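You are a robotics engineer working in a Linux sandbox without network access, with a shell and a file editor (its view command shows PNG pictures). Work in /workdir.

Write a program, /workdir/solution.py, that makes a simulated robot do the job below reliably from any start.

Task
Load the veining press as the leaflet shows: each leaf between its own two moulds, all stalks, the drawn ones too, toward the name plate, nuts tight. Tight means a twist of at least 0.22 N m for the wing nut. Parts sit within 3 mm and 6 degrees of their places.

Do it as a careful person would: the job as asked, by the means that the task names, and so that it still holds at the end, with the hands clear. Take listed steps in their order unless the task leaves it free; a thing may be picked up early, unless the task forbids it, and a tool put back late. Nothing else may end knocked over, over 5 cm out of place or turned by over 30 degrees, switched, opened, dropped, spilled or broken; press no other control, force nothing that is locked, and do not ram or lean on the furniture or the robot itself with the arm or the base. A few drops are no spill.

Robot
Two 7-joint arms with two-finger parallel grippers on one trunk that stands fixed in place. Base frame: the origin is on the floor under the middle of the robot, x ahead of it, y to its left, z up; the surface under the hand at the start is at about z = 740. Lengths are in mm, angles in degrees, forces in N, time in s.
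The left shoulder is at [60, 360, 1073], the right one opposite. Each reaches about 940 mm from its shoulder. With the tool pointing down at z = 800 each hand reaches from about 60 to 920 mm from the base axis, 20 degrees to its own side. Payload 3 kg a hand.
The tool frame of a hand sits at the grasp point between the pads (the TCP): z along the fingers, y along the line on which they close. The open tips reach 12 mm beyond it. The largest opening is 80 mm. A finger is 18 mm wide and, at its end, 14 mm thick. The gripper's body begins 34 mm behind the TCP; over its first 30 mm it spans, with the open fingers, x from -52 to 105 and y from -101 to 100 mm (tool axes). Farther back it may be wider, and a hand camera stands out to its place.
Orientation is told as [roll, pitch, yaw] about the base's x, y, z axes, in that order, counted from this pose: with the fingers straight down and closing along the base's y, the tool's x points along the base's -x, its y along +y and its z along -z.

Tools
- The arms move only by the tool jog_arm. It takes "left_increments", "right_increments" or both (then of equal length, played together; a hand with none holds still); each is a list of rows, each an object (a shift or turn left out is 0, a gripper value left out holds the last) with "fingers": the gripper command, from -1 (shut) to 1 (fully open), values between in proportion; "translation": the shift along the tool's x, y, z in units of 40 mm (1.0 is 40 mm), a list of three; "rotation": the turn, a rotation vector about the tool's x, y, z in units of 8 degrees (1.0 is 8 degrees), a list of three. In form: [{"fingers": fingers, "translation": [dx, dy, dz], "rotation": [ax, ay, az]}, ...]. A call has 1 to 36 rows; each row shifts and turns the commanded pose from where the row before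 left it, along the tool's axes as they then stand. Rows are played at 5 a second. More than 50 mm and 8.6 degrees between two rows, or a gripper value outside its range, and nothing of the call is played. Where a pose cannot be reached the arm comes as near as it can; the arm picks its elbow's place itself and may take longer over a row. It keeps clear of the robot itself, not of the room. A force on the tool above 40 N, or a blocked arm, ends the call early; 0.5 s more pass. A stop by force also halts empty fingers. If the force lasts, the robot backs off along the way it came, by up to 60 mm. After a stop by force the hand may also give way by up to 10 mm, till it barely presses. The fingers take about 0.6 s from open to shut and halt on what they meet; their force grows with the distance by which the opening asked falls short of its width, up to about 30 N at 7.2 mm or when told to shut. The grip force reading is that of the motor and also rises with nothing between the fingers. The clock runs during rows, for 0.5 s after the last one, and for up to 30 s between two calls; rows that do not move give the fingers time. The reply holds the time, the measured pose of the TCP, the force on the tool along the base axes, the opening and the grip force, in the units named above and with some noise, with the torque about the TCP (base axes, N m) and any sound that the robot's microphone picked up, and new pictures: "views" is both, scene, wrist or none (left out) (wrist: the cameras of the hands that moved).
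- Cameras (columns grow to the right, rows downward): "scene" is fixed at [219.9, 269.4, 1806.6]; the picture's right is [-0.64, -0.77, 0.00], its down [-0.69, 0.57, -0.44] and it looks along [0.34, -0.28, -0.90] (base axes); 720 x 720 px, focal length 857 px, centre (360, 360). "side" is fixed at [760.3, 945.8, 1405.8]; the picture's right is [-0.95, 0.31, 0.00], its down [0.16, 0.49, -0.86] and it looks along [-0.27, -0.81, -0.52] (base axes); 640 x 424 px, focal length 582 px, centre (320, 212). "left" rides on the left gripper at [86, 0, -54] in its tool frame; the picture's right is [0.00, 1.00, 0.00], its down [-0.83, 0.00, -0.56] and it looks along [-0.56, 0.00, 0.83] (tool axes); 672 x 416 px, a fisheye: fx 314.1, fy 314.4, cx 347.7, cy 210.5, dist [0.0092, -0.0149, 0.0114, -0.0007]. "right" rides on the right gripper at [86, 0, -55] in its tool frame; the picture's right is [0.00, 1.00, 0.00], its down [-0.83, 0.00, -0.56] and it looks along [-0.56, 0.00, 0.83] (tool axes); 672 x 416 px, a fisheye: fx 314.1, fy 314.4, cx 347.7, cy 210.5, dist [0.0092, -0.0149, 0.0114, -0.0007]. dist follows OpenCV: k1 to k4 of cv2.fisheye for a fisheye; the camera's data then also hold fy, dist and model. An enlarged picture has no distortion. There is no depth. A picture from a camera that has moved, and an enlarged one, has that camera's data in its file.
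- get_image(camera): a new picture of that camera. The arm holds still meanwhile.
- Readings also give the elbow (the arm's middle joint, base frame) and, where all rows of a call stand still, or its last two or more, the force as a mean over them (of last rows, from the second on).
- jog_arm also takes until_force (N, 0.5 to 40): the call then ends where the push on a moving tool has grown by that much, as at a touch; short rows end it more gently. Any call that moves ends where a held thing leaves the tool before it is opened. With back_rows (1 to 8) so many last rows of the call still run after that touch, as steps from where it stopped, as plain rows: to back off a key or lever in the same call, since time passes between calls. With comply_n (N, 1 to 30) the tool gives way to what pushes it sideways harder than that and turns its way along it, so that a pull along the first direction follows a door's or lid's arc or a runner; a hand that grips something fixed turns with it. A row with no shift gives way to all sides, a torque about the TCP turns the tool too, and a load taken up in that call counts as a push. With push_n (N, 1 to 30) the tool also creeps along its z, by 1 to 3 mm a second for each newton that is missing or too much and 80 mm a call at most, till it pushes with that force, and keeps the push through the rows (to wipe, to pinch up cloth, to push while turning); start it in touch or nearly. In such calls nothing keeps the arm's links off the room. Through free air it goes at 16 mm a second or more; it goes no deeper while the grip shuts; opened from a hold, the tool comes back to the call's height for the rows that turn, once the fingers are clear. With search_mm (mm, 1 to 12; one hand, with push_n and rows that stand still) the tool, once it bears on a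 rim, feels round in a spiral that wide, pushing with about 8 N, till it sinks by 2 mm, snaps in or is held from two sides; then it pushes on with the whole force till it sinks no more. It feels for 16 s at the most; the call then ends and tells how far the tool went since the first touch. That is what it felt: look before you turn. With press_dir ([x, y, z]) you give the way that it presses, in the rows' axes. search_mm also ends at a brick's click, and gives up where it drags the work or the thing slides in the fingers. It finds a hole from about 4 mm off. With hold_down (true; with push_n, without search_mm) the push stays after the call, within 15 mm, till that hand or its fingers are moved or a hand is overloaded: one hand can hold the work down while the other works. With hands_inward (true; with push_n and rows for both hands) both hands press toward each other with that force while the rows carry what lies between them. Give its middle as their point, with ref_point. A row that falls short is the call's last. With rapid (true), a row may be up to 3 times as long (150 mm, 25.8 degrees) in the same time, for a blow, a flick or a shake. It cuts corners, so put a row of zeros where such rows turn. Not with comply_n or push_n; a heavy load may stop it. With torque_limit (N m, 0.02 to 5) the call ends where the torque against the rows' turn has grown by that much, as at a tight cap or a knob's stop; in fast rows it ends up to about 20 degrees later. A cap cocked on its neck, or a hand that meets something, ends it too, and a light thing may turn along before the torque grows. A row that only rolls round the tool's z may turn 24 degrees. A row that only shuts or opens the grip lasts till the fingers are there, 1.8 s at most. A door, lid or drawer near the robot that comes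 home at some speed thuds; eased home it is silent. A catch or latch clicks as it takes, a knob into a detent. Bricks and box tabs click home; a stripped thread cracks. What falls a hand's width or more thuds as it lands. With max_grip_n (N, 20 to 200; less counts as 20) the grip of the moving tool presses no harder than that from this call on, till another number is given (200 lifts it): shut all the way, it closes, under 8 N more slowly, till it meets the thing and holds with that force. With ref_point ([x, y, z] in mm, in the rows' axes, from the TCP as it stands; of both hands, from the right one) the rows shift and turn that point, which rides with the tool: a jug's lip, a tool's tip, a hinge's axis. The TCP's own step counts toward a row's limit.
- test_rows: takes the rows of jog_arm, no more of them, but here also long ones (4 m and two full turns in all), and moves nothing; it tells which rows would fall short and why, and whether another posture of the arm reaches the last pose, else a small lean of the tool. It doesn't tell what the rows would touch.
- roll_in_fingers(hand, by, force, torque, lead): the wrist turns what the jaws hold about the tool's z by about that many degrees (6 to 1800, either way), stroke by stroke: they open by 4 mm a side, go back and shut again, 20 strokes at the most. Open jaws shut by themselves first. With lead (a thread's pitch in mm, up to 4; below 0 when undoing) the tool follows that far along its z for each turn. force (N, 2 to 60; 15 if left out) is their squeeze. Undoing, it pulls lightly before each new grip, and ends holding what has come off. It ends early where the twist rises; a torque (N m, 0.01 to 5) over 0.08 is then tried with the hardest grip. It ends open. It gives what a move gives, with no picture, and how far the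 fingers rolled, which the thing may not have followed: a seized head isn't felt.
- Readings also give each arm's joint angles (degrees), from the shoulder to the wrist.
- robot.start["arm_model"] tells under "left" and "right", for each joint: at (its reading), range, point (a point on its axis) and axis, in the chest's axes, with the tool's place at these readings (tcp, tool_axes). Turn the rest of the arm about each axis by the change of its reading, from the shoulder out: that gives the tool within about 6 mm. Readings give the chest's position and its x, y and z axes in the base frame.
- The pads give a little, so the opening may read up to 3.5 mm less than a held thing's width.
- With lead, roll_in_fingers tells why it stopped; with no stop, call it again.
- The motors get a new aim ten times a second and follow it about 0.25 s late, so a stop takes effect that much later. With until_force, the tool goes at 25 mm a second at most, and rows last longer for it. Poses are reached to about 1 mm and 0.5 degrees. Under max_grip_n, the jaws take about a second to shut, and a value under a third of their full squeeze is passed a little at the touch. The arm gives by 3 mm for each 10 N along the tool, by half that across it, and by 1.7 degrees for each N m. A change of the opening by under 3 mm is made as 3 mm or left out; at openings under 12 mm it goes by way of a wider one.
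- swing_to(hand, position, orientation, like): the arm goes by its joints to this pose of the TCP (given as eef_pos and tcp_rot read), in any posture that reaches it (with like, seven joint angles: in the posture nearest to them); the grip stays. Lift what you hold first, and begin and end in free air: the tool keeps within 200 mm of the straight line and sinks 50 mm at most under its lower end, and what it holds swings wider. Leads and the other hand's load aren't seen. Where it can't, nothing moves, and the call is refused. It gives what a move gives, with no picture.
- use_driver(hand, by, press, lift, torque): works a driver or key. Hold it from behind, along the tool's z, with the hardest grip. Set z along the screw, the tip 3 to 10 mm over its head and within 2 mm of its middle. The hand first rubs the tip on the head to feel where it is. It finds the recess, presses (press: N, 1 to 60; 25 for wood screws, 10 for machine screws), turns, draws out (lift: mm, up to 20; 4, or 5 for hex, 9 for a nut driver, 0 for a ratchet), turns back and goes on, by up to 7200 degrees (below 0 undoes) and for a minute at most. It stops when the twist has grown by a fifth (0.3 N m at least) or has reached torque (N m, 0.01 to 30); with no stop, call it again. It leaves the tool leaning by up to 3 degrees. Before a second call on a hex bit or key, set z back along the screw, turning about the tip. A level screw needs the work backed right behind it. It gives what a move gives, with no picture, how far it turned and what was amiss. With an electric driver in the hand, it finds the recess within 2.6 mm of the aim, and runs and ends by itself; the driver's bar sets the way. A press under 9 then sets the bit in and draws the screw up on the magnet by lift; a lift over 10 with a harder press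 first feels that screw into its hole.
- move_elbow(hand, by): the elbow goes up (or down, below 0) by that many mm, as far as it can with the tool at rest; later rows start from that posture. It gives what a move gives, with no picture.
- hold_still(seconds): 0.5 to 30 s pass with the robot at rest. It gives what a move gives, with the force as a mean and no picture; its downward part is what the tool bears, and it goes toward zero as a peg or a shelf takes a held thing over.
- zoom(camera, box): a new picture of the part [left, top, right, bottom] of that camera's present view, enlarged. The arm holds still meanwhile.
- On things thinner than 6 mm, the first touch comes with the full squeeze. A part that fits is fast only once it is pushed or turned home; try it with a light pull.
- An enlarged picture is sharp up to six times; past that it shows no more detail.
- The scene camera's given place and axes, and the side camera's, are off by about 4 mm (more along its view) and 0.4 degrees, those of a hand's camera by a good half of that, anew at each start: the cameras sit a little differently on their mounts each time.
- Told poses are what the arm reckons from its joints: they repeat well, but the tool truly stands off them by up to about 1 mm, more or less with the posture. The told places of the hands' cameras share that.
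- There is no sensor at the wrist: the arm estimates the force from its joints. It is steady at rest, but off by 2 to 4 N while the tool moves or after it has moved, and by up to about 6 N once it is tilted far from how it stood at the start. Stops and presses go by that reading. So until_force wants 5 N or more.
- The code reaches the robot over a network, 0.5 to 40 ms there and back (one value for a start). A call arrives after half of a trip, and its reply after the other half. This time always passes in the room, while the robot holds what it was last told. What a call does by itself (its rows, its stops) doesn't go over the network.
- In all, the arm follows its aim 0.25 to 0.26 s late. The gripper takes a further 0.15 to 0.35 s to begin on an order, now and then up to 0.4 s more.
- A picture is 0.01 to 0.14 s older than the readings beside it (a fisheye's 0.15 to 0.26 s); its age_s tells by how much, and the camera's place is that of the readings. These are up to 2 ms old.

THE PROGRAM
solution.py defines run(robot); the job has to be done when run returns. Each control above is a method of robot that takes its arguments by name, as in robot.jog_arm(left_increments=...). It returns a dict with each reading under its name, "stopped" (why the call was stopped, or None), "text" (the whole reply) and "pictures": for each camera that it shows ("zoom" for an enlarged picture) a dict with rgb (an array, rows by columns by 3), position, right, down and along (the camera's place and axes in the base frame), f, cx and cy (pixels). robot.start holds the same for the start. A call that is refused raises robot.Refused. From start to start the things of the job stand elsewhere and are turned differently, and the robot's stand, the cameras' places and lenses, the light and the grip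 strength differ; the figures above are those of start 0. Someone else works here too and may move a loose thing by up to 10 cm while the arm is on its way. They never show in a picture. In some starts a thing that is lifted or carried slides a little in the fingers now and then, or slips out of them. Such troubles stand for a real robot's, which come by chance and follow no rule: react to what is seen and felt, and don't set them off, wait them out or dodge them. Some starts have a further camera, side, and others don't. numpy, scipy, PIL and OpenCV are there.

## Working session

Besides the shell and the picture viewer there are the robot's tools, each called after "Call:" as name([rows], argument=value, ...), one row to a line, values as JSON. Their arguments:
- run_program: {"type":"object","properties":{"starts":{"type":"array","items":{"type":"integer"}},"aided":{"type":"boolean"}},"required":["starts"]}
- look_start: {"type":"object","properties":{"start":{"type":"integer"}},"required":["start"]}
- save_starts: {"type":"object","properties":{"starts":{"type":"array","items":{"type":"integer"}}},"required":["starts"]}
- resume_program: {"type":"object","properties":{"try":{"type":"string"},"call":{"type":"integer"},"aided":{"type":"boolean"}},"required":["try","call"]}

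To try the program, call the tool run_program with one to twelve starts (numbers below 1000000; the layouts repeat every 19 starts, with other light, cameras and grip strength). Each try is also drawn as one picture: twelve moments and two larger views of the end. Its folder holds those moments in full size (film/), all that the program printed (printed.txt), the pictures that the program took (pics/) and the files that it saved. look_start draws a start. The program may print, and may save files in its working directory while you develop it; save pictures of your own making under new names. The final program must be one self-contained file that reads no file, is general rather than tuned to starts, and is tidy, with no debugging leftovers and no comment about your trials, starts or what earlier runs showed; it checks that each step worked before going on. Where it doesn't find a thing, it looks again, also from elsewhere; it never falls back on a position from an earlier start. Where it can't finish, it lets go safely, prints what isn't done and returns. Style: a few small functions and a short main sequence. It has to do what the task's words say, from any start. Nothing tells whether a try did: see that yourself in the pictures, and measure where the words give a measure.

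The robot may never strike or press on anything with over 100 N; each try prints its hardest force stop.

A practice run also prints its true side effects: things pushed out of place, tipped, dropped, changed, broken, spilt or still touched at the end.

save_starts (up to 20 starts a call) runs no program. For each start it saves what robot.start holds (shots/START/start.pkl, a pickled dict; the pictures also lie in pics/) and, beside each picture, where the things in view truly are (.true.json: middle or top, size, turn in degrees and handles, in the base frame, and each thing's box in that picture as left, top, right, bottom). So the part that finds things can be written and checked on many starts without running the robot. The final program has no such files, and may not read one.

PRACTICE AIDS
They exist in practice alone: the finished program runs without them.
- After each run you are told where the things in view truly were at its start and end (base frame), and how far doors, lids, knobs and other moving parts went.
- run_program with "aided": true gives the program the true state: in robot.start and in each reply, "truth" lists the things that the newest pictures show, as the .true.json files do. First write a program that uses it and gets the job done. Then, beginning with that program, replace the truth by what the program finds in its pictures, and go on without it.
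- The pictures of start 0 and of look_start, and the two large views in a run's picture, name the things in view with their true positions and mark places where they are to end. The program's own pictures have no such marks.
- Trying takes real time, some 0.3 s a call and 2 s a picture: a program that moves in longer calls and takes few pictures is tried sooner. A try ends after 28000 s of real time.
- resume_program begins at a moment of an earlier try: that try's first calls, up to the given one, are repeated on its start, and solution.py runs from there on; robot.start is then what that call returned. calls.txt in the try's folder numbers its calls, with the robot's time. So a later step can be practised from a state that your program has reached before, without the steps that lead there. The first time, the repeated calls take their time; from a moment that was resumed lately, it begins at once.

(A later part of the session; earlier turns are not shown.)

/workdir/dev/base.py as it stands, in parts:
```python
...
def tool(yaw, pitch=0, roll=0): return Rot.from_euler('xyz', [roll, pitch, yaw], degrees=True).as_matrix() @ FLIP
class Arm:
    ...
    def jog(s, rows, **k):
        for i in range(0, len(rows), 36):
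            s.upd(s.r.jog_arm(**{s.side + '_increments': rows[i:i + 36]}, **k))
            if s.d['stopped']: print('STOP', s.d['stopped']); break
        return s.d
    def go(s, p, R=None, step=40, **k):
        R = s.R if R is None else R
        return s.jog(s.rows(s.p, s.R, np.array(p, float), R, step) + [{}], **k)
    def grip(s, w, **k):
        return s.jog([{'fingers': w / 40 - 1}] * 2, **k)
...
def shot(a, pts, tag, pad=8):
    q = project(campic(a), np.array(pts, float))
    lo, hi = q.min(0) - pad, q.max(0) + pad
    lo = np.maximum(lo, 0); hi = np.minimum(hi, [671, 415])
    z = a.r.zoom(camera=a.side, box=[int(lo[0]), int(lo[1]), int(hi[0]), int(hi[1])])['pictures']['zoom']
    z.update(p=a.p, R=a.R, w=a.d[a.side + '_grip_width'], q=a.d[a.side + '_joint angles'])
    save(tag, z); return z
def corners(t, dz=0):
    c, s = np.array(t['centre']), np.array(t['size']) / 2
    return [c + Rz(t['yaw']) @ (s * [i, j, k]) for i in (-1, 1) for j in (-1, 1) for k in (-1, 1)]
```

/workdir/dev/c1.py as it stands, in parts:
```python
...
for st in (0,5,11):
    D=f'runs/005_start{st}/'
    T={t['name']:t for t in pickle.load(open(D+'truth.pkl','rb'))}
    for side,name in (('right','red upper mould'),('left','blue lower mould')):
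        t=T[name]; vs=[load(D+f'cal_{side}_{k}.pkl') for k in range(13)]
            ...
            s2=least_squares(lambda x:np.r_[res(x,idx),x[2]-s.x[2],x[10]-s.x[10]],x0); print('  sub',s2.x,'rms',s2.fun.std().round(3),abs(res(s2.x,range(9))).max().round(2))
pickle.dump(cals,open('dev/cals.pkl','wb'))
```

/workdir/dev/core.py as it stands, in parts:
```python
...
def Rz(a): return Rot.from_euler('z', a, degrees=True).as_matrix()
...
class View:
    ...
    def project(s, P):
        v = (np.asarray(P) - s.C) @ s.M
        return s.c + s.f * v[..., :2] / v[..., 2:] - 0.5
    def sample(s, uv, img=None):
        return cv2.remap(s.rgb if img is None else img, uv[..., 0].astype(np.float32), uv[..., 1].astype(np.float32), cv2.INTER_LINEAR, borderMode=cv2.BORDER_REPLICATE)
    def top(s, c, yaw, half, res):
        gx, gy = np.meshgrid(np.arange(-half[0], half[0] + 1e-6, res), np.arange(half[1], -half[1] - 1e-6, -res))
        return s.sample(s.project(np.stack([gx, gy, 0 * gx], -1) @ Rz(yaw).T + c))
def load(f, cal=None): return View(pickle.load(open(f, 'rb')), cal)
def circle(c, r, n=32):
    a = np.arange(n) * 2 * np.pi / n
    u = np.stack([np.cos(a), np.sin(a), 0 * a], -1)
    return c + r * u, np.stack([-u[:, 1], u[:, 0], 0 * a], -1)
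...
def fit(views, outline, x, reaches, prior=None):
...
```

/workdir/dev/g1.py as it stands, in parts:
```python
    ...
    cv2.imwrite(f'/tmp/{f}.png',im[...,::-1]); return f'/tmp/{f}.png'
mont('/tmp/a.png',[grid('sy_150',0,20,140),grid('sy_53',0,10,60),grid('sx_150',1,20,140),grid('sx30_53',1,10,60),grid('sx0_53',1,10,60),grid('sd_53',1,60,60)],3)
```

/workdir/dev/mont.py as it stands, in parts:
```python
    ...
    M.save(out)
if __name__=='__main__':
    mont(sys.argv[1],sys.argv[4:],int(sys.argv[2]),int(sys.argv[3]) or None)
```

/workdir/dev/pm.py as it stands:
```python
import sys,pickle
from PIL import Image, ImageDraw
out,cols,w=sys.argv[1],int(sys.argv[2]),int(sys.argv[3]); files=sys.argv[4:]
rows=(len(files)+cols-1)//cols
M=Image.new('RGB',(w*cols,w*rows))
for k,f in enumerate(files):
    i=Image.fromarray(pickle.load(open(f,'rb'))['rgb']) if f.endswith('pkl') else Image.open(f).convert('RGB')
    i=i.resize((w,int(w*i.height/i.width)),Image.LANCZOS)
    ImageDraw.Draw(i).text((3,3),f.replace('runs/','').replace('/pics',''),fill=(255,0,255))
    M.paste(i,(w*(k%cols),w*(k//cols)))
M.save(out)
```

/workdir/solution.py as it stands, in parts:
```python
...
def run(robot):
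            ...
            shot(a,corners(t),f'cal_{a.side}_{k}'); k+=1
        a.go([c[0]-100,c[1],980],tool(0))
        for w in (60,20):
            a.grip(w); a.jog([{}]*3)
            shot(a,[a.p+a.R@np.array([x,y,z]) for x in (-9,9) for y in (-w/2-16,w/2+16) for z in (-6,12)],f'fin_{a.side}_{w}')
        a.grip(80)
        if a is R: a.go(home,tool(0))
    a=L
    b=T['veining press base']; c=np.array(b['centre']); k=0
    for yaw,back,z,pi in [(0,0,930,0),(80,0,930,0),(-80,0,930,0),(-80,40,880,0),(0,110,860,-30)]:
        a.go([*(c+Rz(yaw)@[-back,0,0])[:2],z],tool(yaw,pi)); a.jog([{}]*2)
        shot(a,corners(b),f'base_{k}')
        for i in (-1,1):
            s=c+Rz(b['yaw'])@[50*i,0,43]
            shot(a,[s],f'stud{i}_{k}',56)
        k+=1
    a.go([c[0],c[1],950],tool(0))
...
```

```bash
cd /workdir; cat > dev/c2.py <<'E'
import sys; sys.path.insert(0,'dev')
from core import *
np.set_printoptions(precision=2,suppress=True,linewidth=160)
cals=pickle.load(open('dev/cals.pkl','rb'))
def gridim(im,half,res,step):
    im=im.astype(np.uint8).copy(); ov=im.copy()
    for x in np.arange(-(half[0]//step)*step,half[0]+.1,step):
        u=int(round((x+half[0])/res)); cv2.line(ov,(u,0),(u,9999),(0,255,255)); 
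        for i in (im,ov): cv2.putText(i,f'{x:.0f}',(u+1,10),0,.35,(255,0,0))
    for y in np.arange(-(half[1]//step)*step,half[1]+.1,step):
        u=int(round((half[1]-y)/res)); cv2.line(ov,(0,u),(9999,u),(0,255,255))
        for i in (im,ov): cv2.putText(i,f'{y:.0f}',(0,u-1),0,.35,(255,0,0))
    return cv2.addWeighted(im,.75,ov,.25,0)
if __name__=='__main__':
  for st in (0,5,11):
    D=f'runs/005_start{st}/'; cal=cals[st,'left']
    T={t['name']:t for t in pickle.load(open(D+'truth.pkl','rb'))}
    b=T['veining press base']
    tips=[]
    for sg in (-1,1):
        vs=[load(D+f'stud{sg}_{k}.pkl',cal) for k in range(3)]
        c=np.array(b['centre'])+Rz(b['yaw'])@[52*sg,0,49]
        x,r=fit(vs,lambda x,v:circle(x[:3],x[3]),np.r_[c,3.],(1.2,.8,.5,.3)); tips.append(x); print(st,x,np.median(abs(r)).round(3))
    d=tips[1]-tips[0]; print('  mid',(tips[0]+tips[1])/2,'dist',np.linalg.norm(d[:2]).round(2),np.degrees(np.arctan2(d[1],d[0])).round(2),b['centre'],b['yaw'])
    if st==0:
        v=load(D+'stud1_4.pkl',cal); c=tips[1][:3]; u=np.cross(c-v.C,[0,0,1]); u/=np.linalg.norm(u)
        gx,gy=np.meshgrid(np.arange(-10,10.01,.05),np.arange(15,-15.01,-.05))
        A=gridim(v.sample(v.project(np.array([c[0],c[1],828])+gx[...,None]*u+gy[...,None]*[0,0,1])),(10,15),.05,2)
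        v=load(D+'base_3.pkl',cal); m=(tips[0]+tips[1])[:3]/2; Rb=Rz(np.degrees(np.arctan2(d[1],d[0])))
        gx,gy=np.meshgrid(np.arange(-100,100.01,.2),np.arange(20,-20.01,-.2))
        B=gridim(v.sample(v.project(np.array([m[0],m[1],750])+Rb[:,1]*45+gx[...,None]*Rb[:,0]+gy[...,None]*[0,0,1])),(100,20),.2,5)
        Ls=[]
        for n in ('rose','round','willow'):
            t=T[f'wired {n} leaf']; v=load(D+f'{n}_1.pkl',cal)
            Ls.append(gridim(v.top(np.array([*t['centre'][:2],755]),t['yaw']+90,(48,26),.1),(48,26),.1,4))
        t=T['blue lower mould']; v=load(D+'cal_left_3.pkl',cal)
        Ls.append(gridim(v.top(np.array([616.83,182.53,750]),-90.87+90,(48,26),.1),(48,26),.1,4))
        W=np.zeros((1660,1930,3),np.uint8)
        def put(i,x,y): W[y:y+i.shape[0],x:x+i.shape[1]]=i
        put(Ls[0],0,0);put(Ls[1],965,0);put(Ls[2],0,525);put(Ls[3],965,525);put(A,0,1050);put(B,450,1050)
        cv2.imwrite('/tmp/a.png',W[...,::-1])
E
python3 dev/c2.py
```

```text
0 [496.04  11.58 838.48   3.04] 0.028
0 [595.98  40.38 838.41   3.01] 0.028
  mid [546.01  25.98 838.45   3.02] dist 104.01 16.07 [546.0, 26.0, 789.0] 16.0
5 [383.51 114.51 838.3    2.98] 0.096
5 [427.84 208.52 838.51   3.08] 0.135
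  mid [405.67 161.52 838.41   3.03] dist 103.94 64.76 [406.0, 161.0, 789.0] 65.0
11 [433.33 106.27 838.82   3.  ] 0.073
11 [331.74  85.47 838.73   3.05] 0.072
  mid [382.54  95.87 838.78   3.02] dist 103.7 -168.43 [382.0, 96.0, 789.0] -168.0
```

View /tmp/a.png

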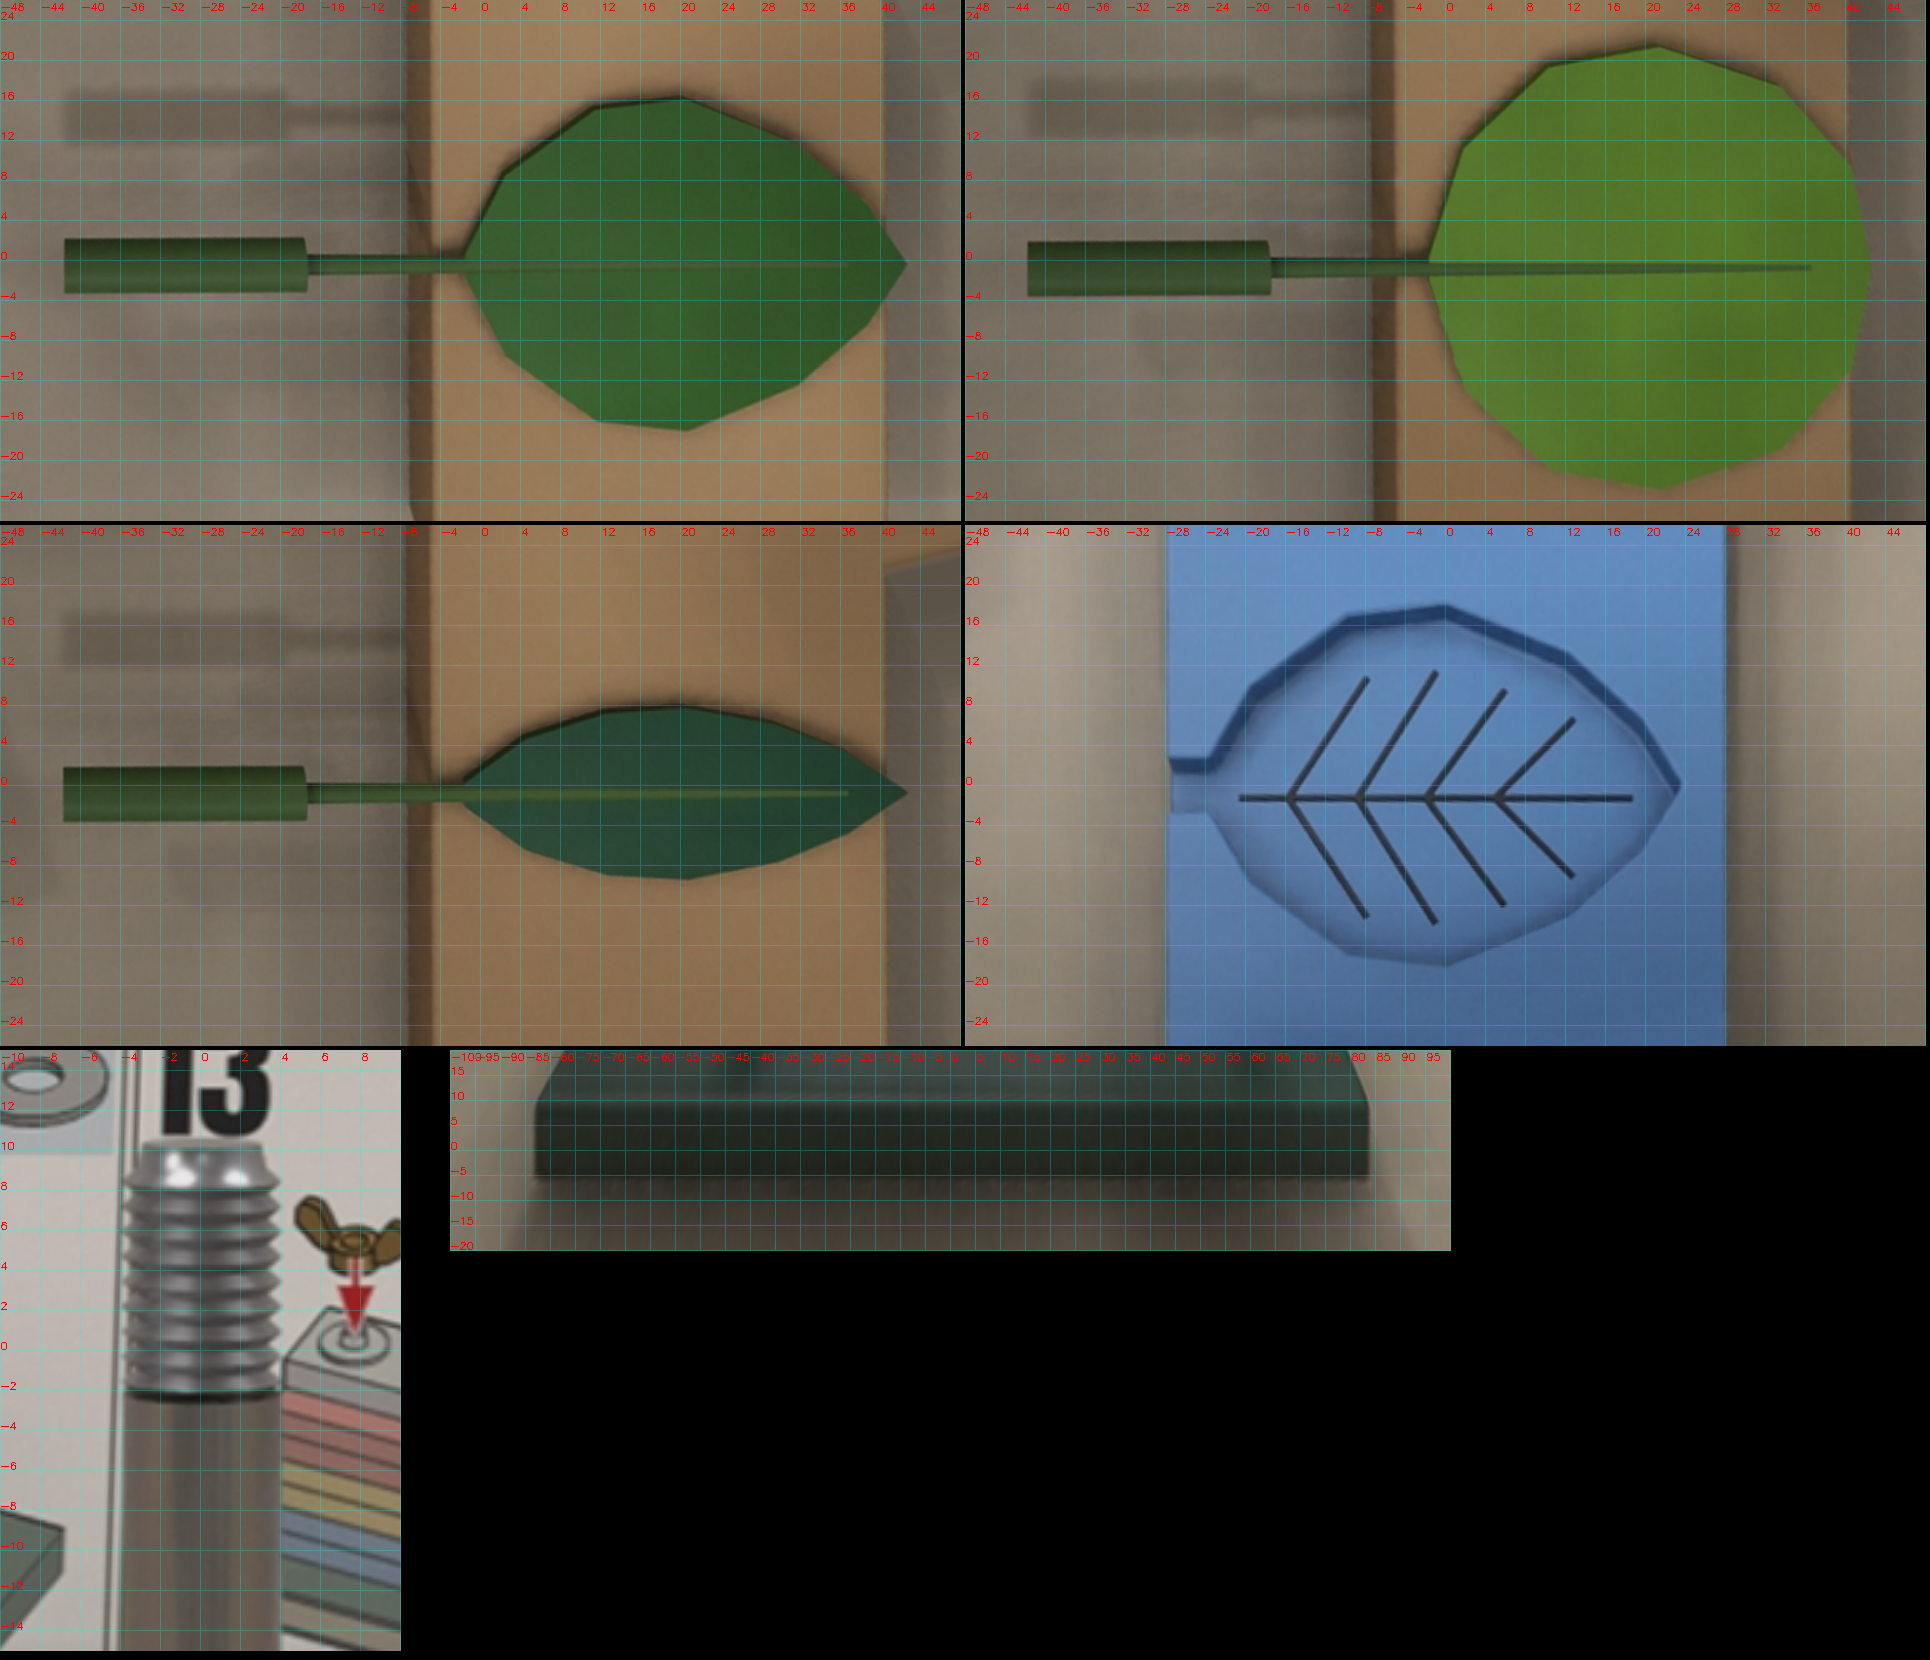

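```bash
cd /workdir; cat > dev/c3.py <<'E'
import sys; sys.path.insert(0,'dev')
from core import *
from c2 import gridim
import json,glob
np.set_printoptions(precision=1,suppress=True,linewidth=160)
ims=[]
for s in range(19):
    d=pickle.load(open(f'shots/{s}/start.pkl','rb'))
    v=View(d['pictures']['scene'])
    im=v.top(np.array([650,130,742.]),-90,(460,350),2.).astype(np.uint8)
    ims.append(im)
ims.append(0*ims[0])
cv2.imwrite('/tmp/a.png',np.vstack([np.hstack(ims[4*i:4*i+4]) for i in range(5)])[...,::-1])
# leaflet corners, start 0
d=pickle.load(open('shots/0/start.pkl','rb'))
def ray(p,u,v): 
    r=p['along']+p['right']*(u-p['cx'])/p['f']+p['down']*(v-p['cy'])/p['f']; return p['position'],r/np.linalg.norm(r)
p=d['pictures']['scene']
for uv in [(92,365),(329,206)]:
    o,r=ray(p,*uv); print(o+r*(742-o[2])/r[2])
o,r=ray(p,250,11); print([o+r*(z-o[2])/r[2] for z in (880,900,920,940,960,980)])
E
python3 dev/c3.py
```

```text
[850.  229.6 742. ]
[ 851.7 -189.3  742. ]
[array([1124.7, -260.7,  880. ]), array([1105.2, -249.3,  900. ]), array([1085.7, -237.8,  920. ]), array([1066.2, -226.4,  940. ]), array([1046.6, -215. ,  960. ]), array([1027.1, -203.5,  980. ])]
```

View /tmp/a.png

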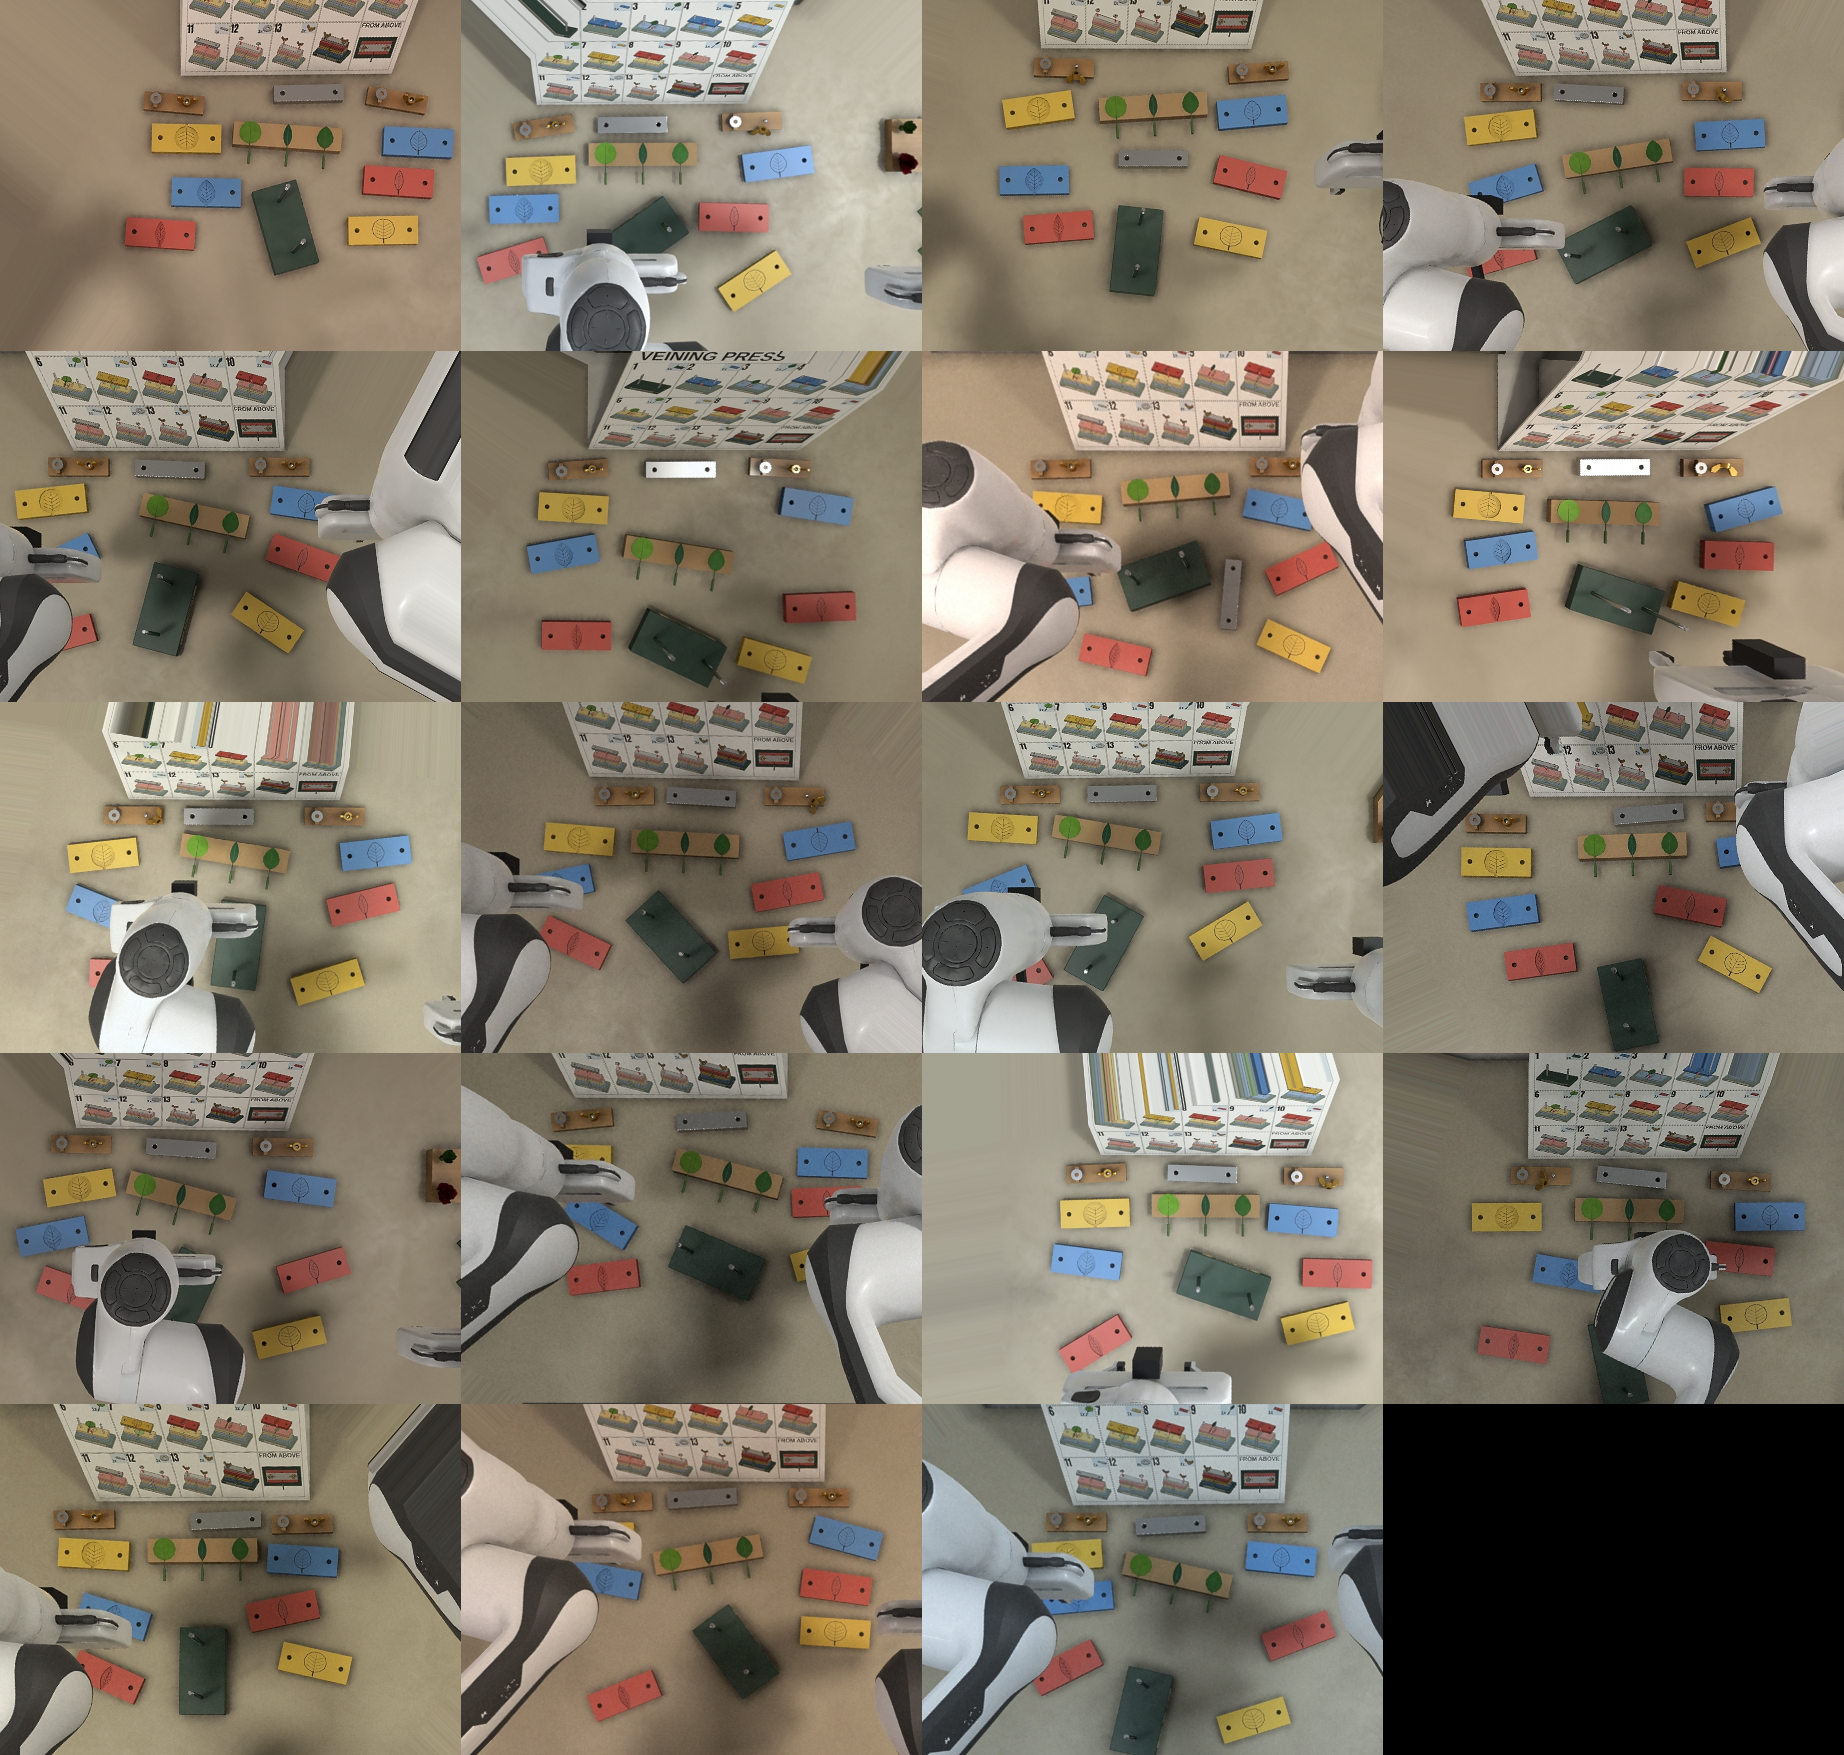

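```bash
cd /workdir; cat dev/base.py > solution.py; cat >> solution.py <<'E'
def brief(a,tag):
    d=a.d; s=a.side
    print(tag,a.p,d[s+'_tcp_rot'],'F',d[s+'_force'],'T',d[s+'_ft_torque'],'w',d[s+'_grip_width'],d[s+'_gripper_force'],d['stopped'],[l for l in d['text'].split('\n') if not l.startswith(('left','right','chest','time'))])
def run(robot):
    L, R = Arm(robot,'left'), Arm(robot,'right')
    T={t['name']:t for t in robot.start['truth']}
    a=L
    a.go([700,200,950],tool(0))
    a.go([820,230,880],tool(0,-15)); shot(a,[[850,230,740],[950,230,920],[900,150,800]],'lf0',30)
    a.go([800,330,880],tool(-50,-15)); shot(a,[[850,230,740],[950,230,920],[900,150,800]],'lf1',30)
    a.go([750,100,950],tool(0)); a.grip(0)
    a.go([800,100,860],tool(0,-30))
    a.go([870,100,830],tool(0,-30)); brief(a,'pre')
    a.go([930,100,800],tool(0,-30),step=5,until_force=6); brief(a,'touch')
    a.go([800,100,860],tool(0,-30))
    a.go([700,200,950],tool(0)); a.grip(80)
    a.go([820,230,880],tool(0,-15)); shot(a,[[850,230,740],[950,230,920],[900,150,800]],'lf2',30)
    a.go([700,200,950],tool(0))
    # mould
    c=np.array([616.83,182.53,0]); yaw=-90.87; Rt=tool(yaw); 
    p=c+Rt[:,0]*14
    a.go([*p[:2],900],Rt); a.go([*p[:2],790],Rt); a.go([*p[:2],754],Rt,step=10); brief(a,'down')
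    a.grip(0); brief(a,'grip')
    a.go([*p[:2],870],Rt); brief(a,'up')
    shot(a,[a.p+a.R@np.array(x) for x in ([58,-32,2],[58,32,2],[-85,-30,2],[-85,30,2])],'held0')
    robot.get_image(camera='left')
    Rt=tool(16.07); p=np.array([546.01,25.98,0])+Rt[:,0]*14
    a.go([*p[:2],870],Rt); a.go([*p[:2],856],Rt); a.jog([{}]*3); brief(a,'hover')
    a.go([*p[:2],856],Rt); brief(a,'hover')
    shot(a,[a.p+a.R@np.array(x) for x in ([58,-32,2],[58,32,2],[-85,-30,2],[-85,30,2])],'held1')
    for z in (842,830,800,775,760):
        a.go([*p[:2],z],Rt,step=5,until_force=8); brief(a,f'z{z}')
    robot.zoom(camera='side',box=[220,150,360,290])
    a.grip(75); a.go([*p[:2],900],Rt); brief(a,'end')
    shot(a,corners(T['veining press base']),'after')
    print([t for t in a.d.get('truth',[]) if 'blue lower' in t['name']], [t for t in robot.get_image(camera='left')['truth'] if 'blue lower' in t['name']])
E
```

```text
(no output)
```

Call:
run_program(starts=[0], aided=true)

```text
start 0: the program ran to its end; ended at 48 s after 38 calls; force stops 0; side effects: none; picture: runs/006_start0/film.png
truly, at the start (base frame, mm): veining press base middle [546.0, 26.0, 789.0], turned 16.0 degrees; blue lower mould middle [617.0, 183.0, 745.0], turned -91.0 degrees; wired rose leaf middle [703.0, -50.0, 755.0], turned -94.0 degrees; blue upper mould middle [718.0, -238.0, 745.0], turned -92.0 degrees; yellow lower mould middle [724.0, 222.0, 745.0], turned 89.0 degrees; wired round leaf middle [713.0, 98.0, 755.0], turned -94.0 degrees; yellow upper mould middle [542.0, -169.0, 745.0], turned -89.0 degrees; red lower mould middle [534.0, 273.0, 745.0], turned -94.0 degrees; wired willow leaf middle [708.0, 24.0, 755.0], turned -94.0 degrees; red upper mould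 middle [639.0, -199.0, 745.0], turned -94.0 degrees; press bar middle [814.0, -20.0, 746.0], turned -89.0 degrees; washer middle [798.0, 283.0, 757.0], turned -95.0 degrees; washer middle [808.0, -161.0, 757.0], turned -100.0 degrees; wing nut middle [793.0, 222.0, 759.0], turned -95.0 degrees; wing nut middle [798.0, -221.0, 759.0], turned -100.0 degrees; red rose pick middle [727.0, -477.0, 769.0], turned -90.0 degrees
truly, at the end (base frame, mm): veining press base middle [546.0, 26.0, 789.0], turned 16.0 degrees; blue lower mould middle [546.0, 25.0, 763.0], turned 16.0 degrees; wired rose leaf middle [703.0, -50.0, 755.0], turned -94.0 degrees; blue upper mould middle [718.0, -238.0, 745.0], turned -92.0 degrees; yellow lower mould middle [724.0, 222.0, 745.0], turned 89.0 degrees; wired round leaf middle [713.0, 98.0, 755.0], turned -94.0 degrees; yellow upper mould middle [542.0, -169.0, 745.0], turned -89.0 degrees; red lower mould middle [534.0, 273.0, 745.0], turned -94.0 degrees; wired willow leaf middle [708.0, 24.0, 755.0], turned -94.0 degrees; red upper mould middle [639.0, -199.0, 745.0], turned -94.0 degrees; press bar middle [814.0, -20.0, 746.0], turned -89.0 degrees; washer middle [798.0, 283.0, 757.0], turned -95.0 degrees; washer middle [808.0, -161.0, 757.0], turned -100.0 degrees; wing nut middle [793.0, 222.0, 759.0], turned -95.0 degrees; wing nut middle [798.0, -221.0, 759.0], turned -100.0 degrees; cork block middle [726.0, 23.0, 747.0], turned -94.0 degrees
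n row 4 (left hand): the force on the tool changed by as much as was asked; the commanded pose now lies on the row's line, as far along as the tool got
touch [880.6  99.5 824.1] [0.0, -30.1, -0.5] F [-0.5, 1.3, 2.2] T [-0.14, -0.02, -0.11] w 0.0 23.5 stopped in row 4 (left hand): the force on the tool changed by as much as was asked; the commanded pose now lies on the row's line, as far along as the tool got ["stopped in row 4 (left hand): the force on the tool changed by as much as was asked; the commanded pose now lies on the row's line, as far along as the tool got"]
down [616.7 196.1 753.5] [0.0, -0.1, -91.1] F [0.3, 0.1, 0.4] T [-0.03, 0.01, 0.14] w 79.5 0.1 None []
grip [616.7 196.2 753.5] [0.1, 0.0, -91.1] F [-0.7, 0.4, 1.5] T [-0.11, -0.07, 0.14] w 55.8 30.1 None []
up [617.3 197.  870.3] [0.1, 0.0, -91.1] F [-0.1, 1.3, -0.9] T [-0.16, 0.0, -0.15] w 55.8 29.9 None []
hover [532.3  22.5 856.6] [0.2, 0.0, 16.4] F [-1.3, 1.6, -0.7] T [-0.08, -0.17, 0.02] w 55.8 29.9 None []
hover [533.1  21.9 855.6] [0.0, -0.1, 16.0] F [-1.1, 2.5, 0.0] T [-0.18, -0.25, 0.06] w 55.8 30.1 None []
z842 [532.2  21.9 842.5] [0.0, -0.1, 16.0] F [0.4, 0.3, 1.3] T [-0.07, -0.08, 0.19] w 55.8 30.1 None []
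z830 [532.4  22.1 829.9] [0.0, -0.1, 16.0] F [-1.3, 3.4, 0.3] T [-0.28, -0.21, 0.12] w 55.8 29.9 None []
z800 [532.5  21.8 799.4] [0.0, -0.1, 16.1] F [1.2, 1.1, 0.0] T [-0.12, -0.12, 0.19] w 55.8 29.7 None []
z775 [532.2  22.4 775.5] [0.0, -0.1, 16.0] F [0.3, 1.6, 1.8] T [-0.01, -0.05, 0.19] w 55.8 30.0 None []
STOP stopped in row 3 (left hand): the force on the tool changed by as much as was asked; the commanded pose now lies on the row's line, as far along as the tool got
z760 [532.5  22.3 771.4] [0.0, -0.1, 16.0] F [-0.7, 0.2, 0.3] T [0.02, -0.16, 0.04] w 55.8 29.8 stopped in row 3 (left hand): the force on the tool changed by as much as was asked; the commanded pose now lies on the row's line, as far along as the tool got ["stopped in row 3 (left hand): the force on the tool changed by as much as was asked; the commanded pose now lies on the row's line, as far along as the tool got"]
end [532.6  22.4 900.1] [-0.2, 0.4, 16.1] F [-0.2, 1.2, 1.7] T [-0.13, -0.11, 0.04] w 74.7 0.1 None []
[{'name': 'blue lower mould', 'centre': [546.0, 25.0, 763.0], 'size': [138.0, 56.0, 10.0], 'yaw': 16.0, 'tilt': 0, 'foot_top_z': [758.0, 768.0]}] [{'name': 'blue lower mould', 'centre': [546.0, 25.0, 763.0], 'size': [138.0, 56.0, 10.0], 'yaw': 16.0, 'tilt': 0, 'foot_top_z': [758.0, 768.0]}]
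```

```bash
cd /workdir; D=runs/006_start0; python3 dev/pm.py /tmp/a.png 3 600 $D/lf0.pkl $D/lf1.pkl $D/held1.pkl $(ls $D/pics/*left.png | sed -n 2p) $(ls $D/pics/*zoom.png | tail -2)
```

```text
(no output)
```

View /tmp/a.png

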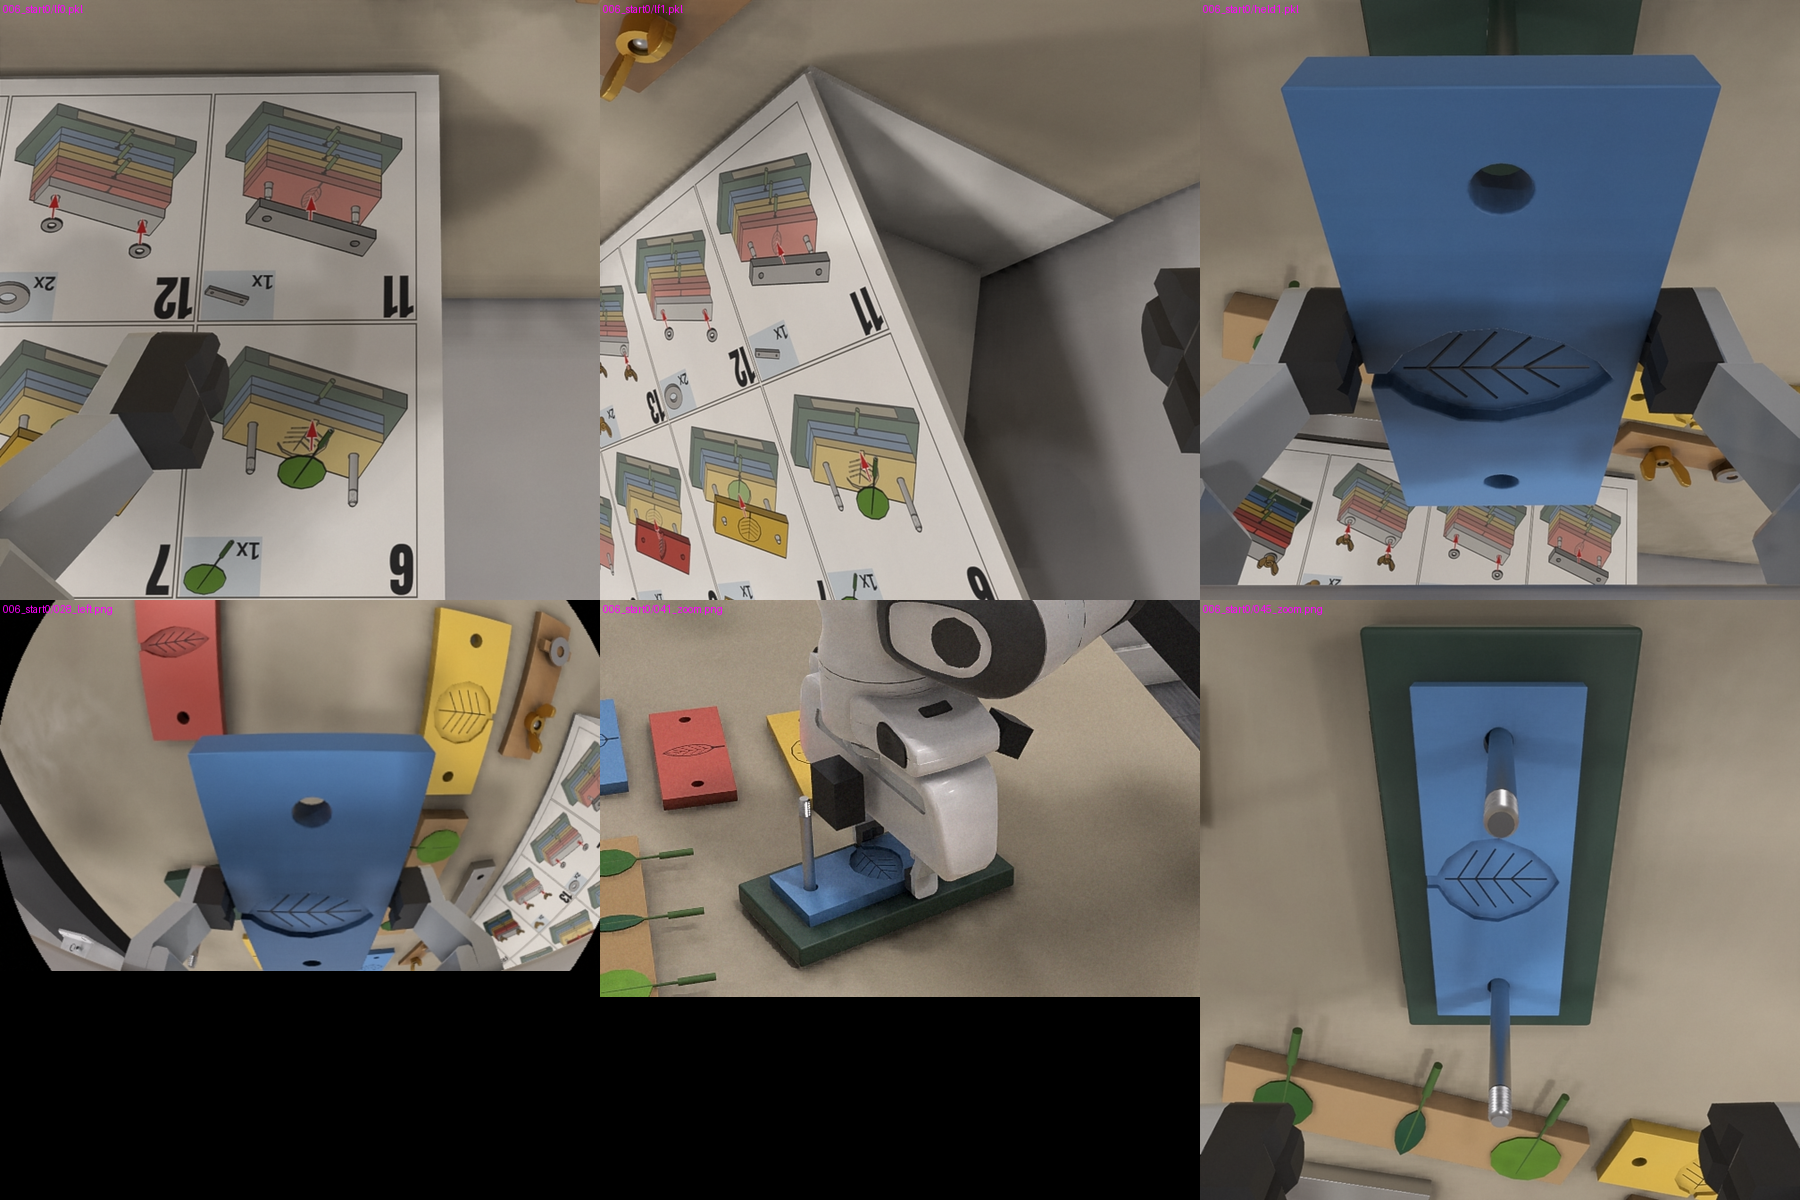

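```bash
cd /workdir; cat >> dev/base.py <<'E'
def yaw_of(R): 
    y=R[:,1]; return np.degrees(np.arctan2(-y[0],y[1]))
class Hand(Arm):
    def __init__(s, robot, side):
        super().__init__(robot, side); s.cp, s.cR = s.p.copy(), s.R.copy(); s.sg = 1 if side == 'left' else -1
    def path(s, p, R, step, turn=0):
        rest = Rot.from_matrix(s.cR.T @ Rz(-turn) @ R).as_rotvec()
        n = int(max(1, np.ceil(np.linalg.norm(p - s.cp) / step), np.ceil((abs(turn) + np.degrees(np.linalg.norm(rest))) / 8.3)))
        Rs = [Rz(turn * i / n) @ s.cR @ Rot.from_rotvec(rest * i / n).as_matrix() for i in range(n + 1)]
        return [{'translation': list(a.T @ (p - s.cp) / n / 40), 'rotation': list(Rot.from_matrix(a.T @ b).as_rotvec(degrees=True) / 8)} for a, b in zip(Rs, Rs[1:])]
    def go(s, p, R=None, step=45, turn=0, **k):
        p = np.array(p, float); R = s.cR if R is None else R
        d = s.jog(s.path(p, R, step, turn), **k)
        if d['stopped'] or 'push_n' in k or np.linalg.norm(s.p - p) > 3: s.cp, s.cR = s.p.copy(), s.R.copy()
        else: s.cp, s.cR = p, R
        s.err = s.p - p
        return d
    def head(s, p): return np.degrees(np.arctan2(p[1] - 360 * s.sg, p[0] - 60))
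    def travel(s, p, R, z=900):
        if s.cp[2] < z - 1: s.go([*s.cp[:2], z])
        j7 = s.d[s.side + '_joint angles'][6]
        dy = yaw_of(R) - yaw_of(s.cR); dh = s.head(p) - s.head(s.cp)
        turn = min((dy + k for k in (-360, 0, 360)), key=lambda t: abs(j7 + s.sg * (t - dh) + 45))
        s.go([p[0], p[1], max(z, p[2])], R, turn=turn)
        if p[2] < z: s.go(p)
def brief(a,tag):
    d=a.d; s=a.side
    print(tag,a.p,'err',np.round(a.err,1),d[s+'_tcp_rot'],'F',d[s+'_force'],'T',d[s+'_ft_torque'],'w',d[s+'_grip_width'],d[s+'_gripper_force'],'j7',d[s+'_joint angles'][6],[l for l in d['text'].split('\n') if not l.startswith(('left','right','chest','time'))])
E
cat dev/base.py > solution.py; cat >> solution.py <<'E'
def run(robot):
    L, R = Hand(robot,'left'), Hand(robot,'right')
    T={t['name']:t for t in robot.start['truth']}
    B=np.array([546.0,26.0,0]); by=16.07
    home={L:[430,450,1000],R:[430,-400,1000]}
    def put(a,name,level,flip,off=14,h=10):
        t=T[name]; c=np.array(t['centre']); Rt=tool(t['yaw']+flip); p=c+Rt[:,0]*off
        a.travel([*p[:2],790],Rt); a.grip(72); a.go([*p[:2],754],step=15); a.grip(0); brief(a,name)
        Rt=tool(by+flip); p=B+Rt[:,0]*off
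        a.travel([*p[:2],856],Rt); brief(a,' hover')
        a.go([*p[:2],level+14+1],step=5,until_force=10); brief(a,' down')
        a.grip(66); a.go([*p[:2],900])
    def leaf(a,name,level):
        t=T[name]; c=np.array(t['centre'])+Rz(t['yaw'])@[0,-30,0]
        Rt=tool(t['yaw']-90)
        a.travel([*c[:2],790],Rt); a.grip(25); a.go([*c[:2],754.7+8],step=15); a.grip(0); brief(a,name)
        Rt=tool(by-90); p=B+Rz(by)@[0,-50,0]
        a.travel([*p[:2],level+8+15],Rt)
        shot(a,[a.p+a.R@np.array(x) for x in ([78,-25,8],[78,25,8],[-12,-15,0],[-12,15,0])],'leaf%d'%level)
        a.go([*p[:2],level+8-1],step=5); brief(a,' down')
        a.grip(20); a.go([*p[:2],900]); 
        d=robot.get_image(camera=a.side); print([t for t in d['truth'] if t['name']==name])
    put(L,'blue lower mould',758,180); leaf(L,'wired rose leaf',768); L.travel(home[L],tool(0))
    put(R,'blue upper mould',768,0); R.travel(home[R],tool(0))
    put(L,'yellow lower mould',778,0); leaf(L,'wired round leaf',788); L.travel(home[L],tool(0))
    put(R,'yellow upper mould',788,0); R.travel(home[R],tool(0))
    put(L,'red lower mould',798,0); leaf(L,'wired willow leaf',808); L.travel(home[L],tool(0))
    put(R,'red upper mould',808,0)
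    a=R; c=np.array(T['press bar']['centre'])
    a.travel([c[0]-2,c[1],775],tool(1)); a.grip(50)
    a.go([c[0]-2,c[1],760],step=5,until_force=5); brief(a,'touch bar')
    a.jog([{}]*4,push_n=8); a.cp=a.p.copy(); brief(a,'press')
    a.go(a.cp+[-48,0,0],step=5,push_n=8); brief(a,'drag')
    print([t for t in robot.get_image(camera='right')['truth'] if 'bar' in t['name'] or 'cork' in t['name']])
    a.go(a.cp+[22,0,0],step=5,push_n=8); brief(a,'back')
    a.go(a.cp+[-10,0,60])
    print([t for t in robot.get_image(camera='right')['truth'] if 'bar' in t['name'] or 'cork' in t['name']])
E
```

```text
(no output)
```

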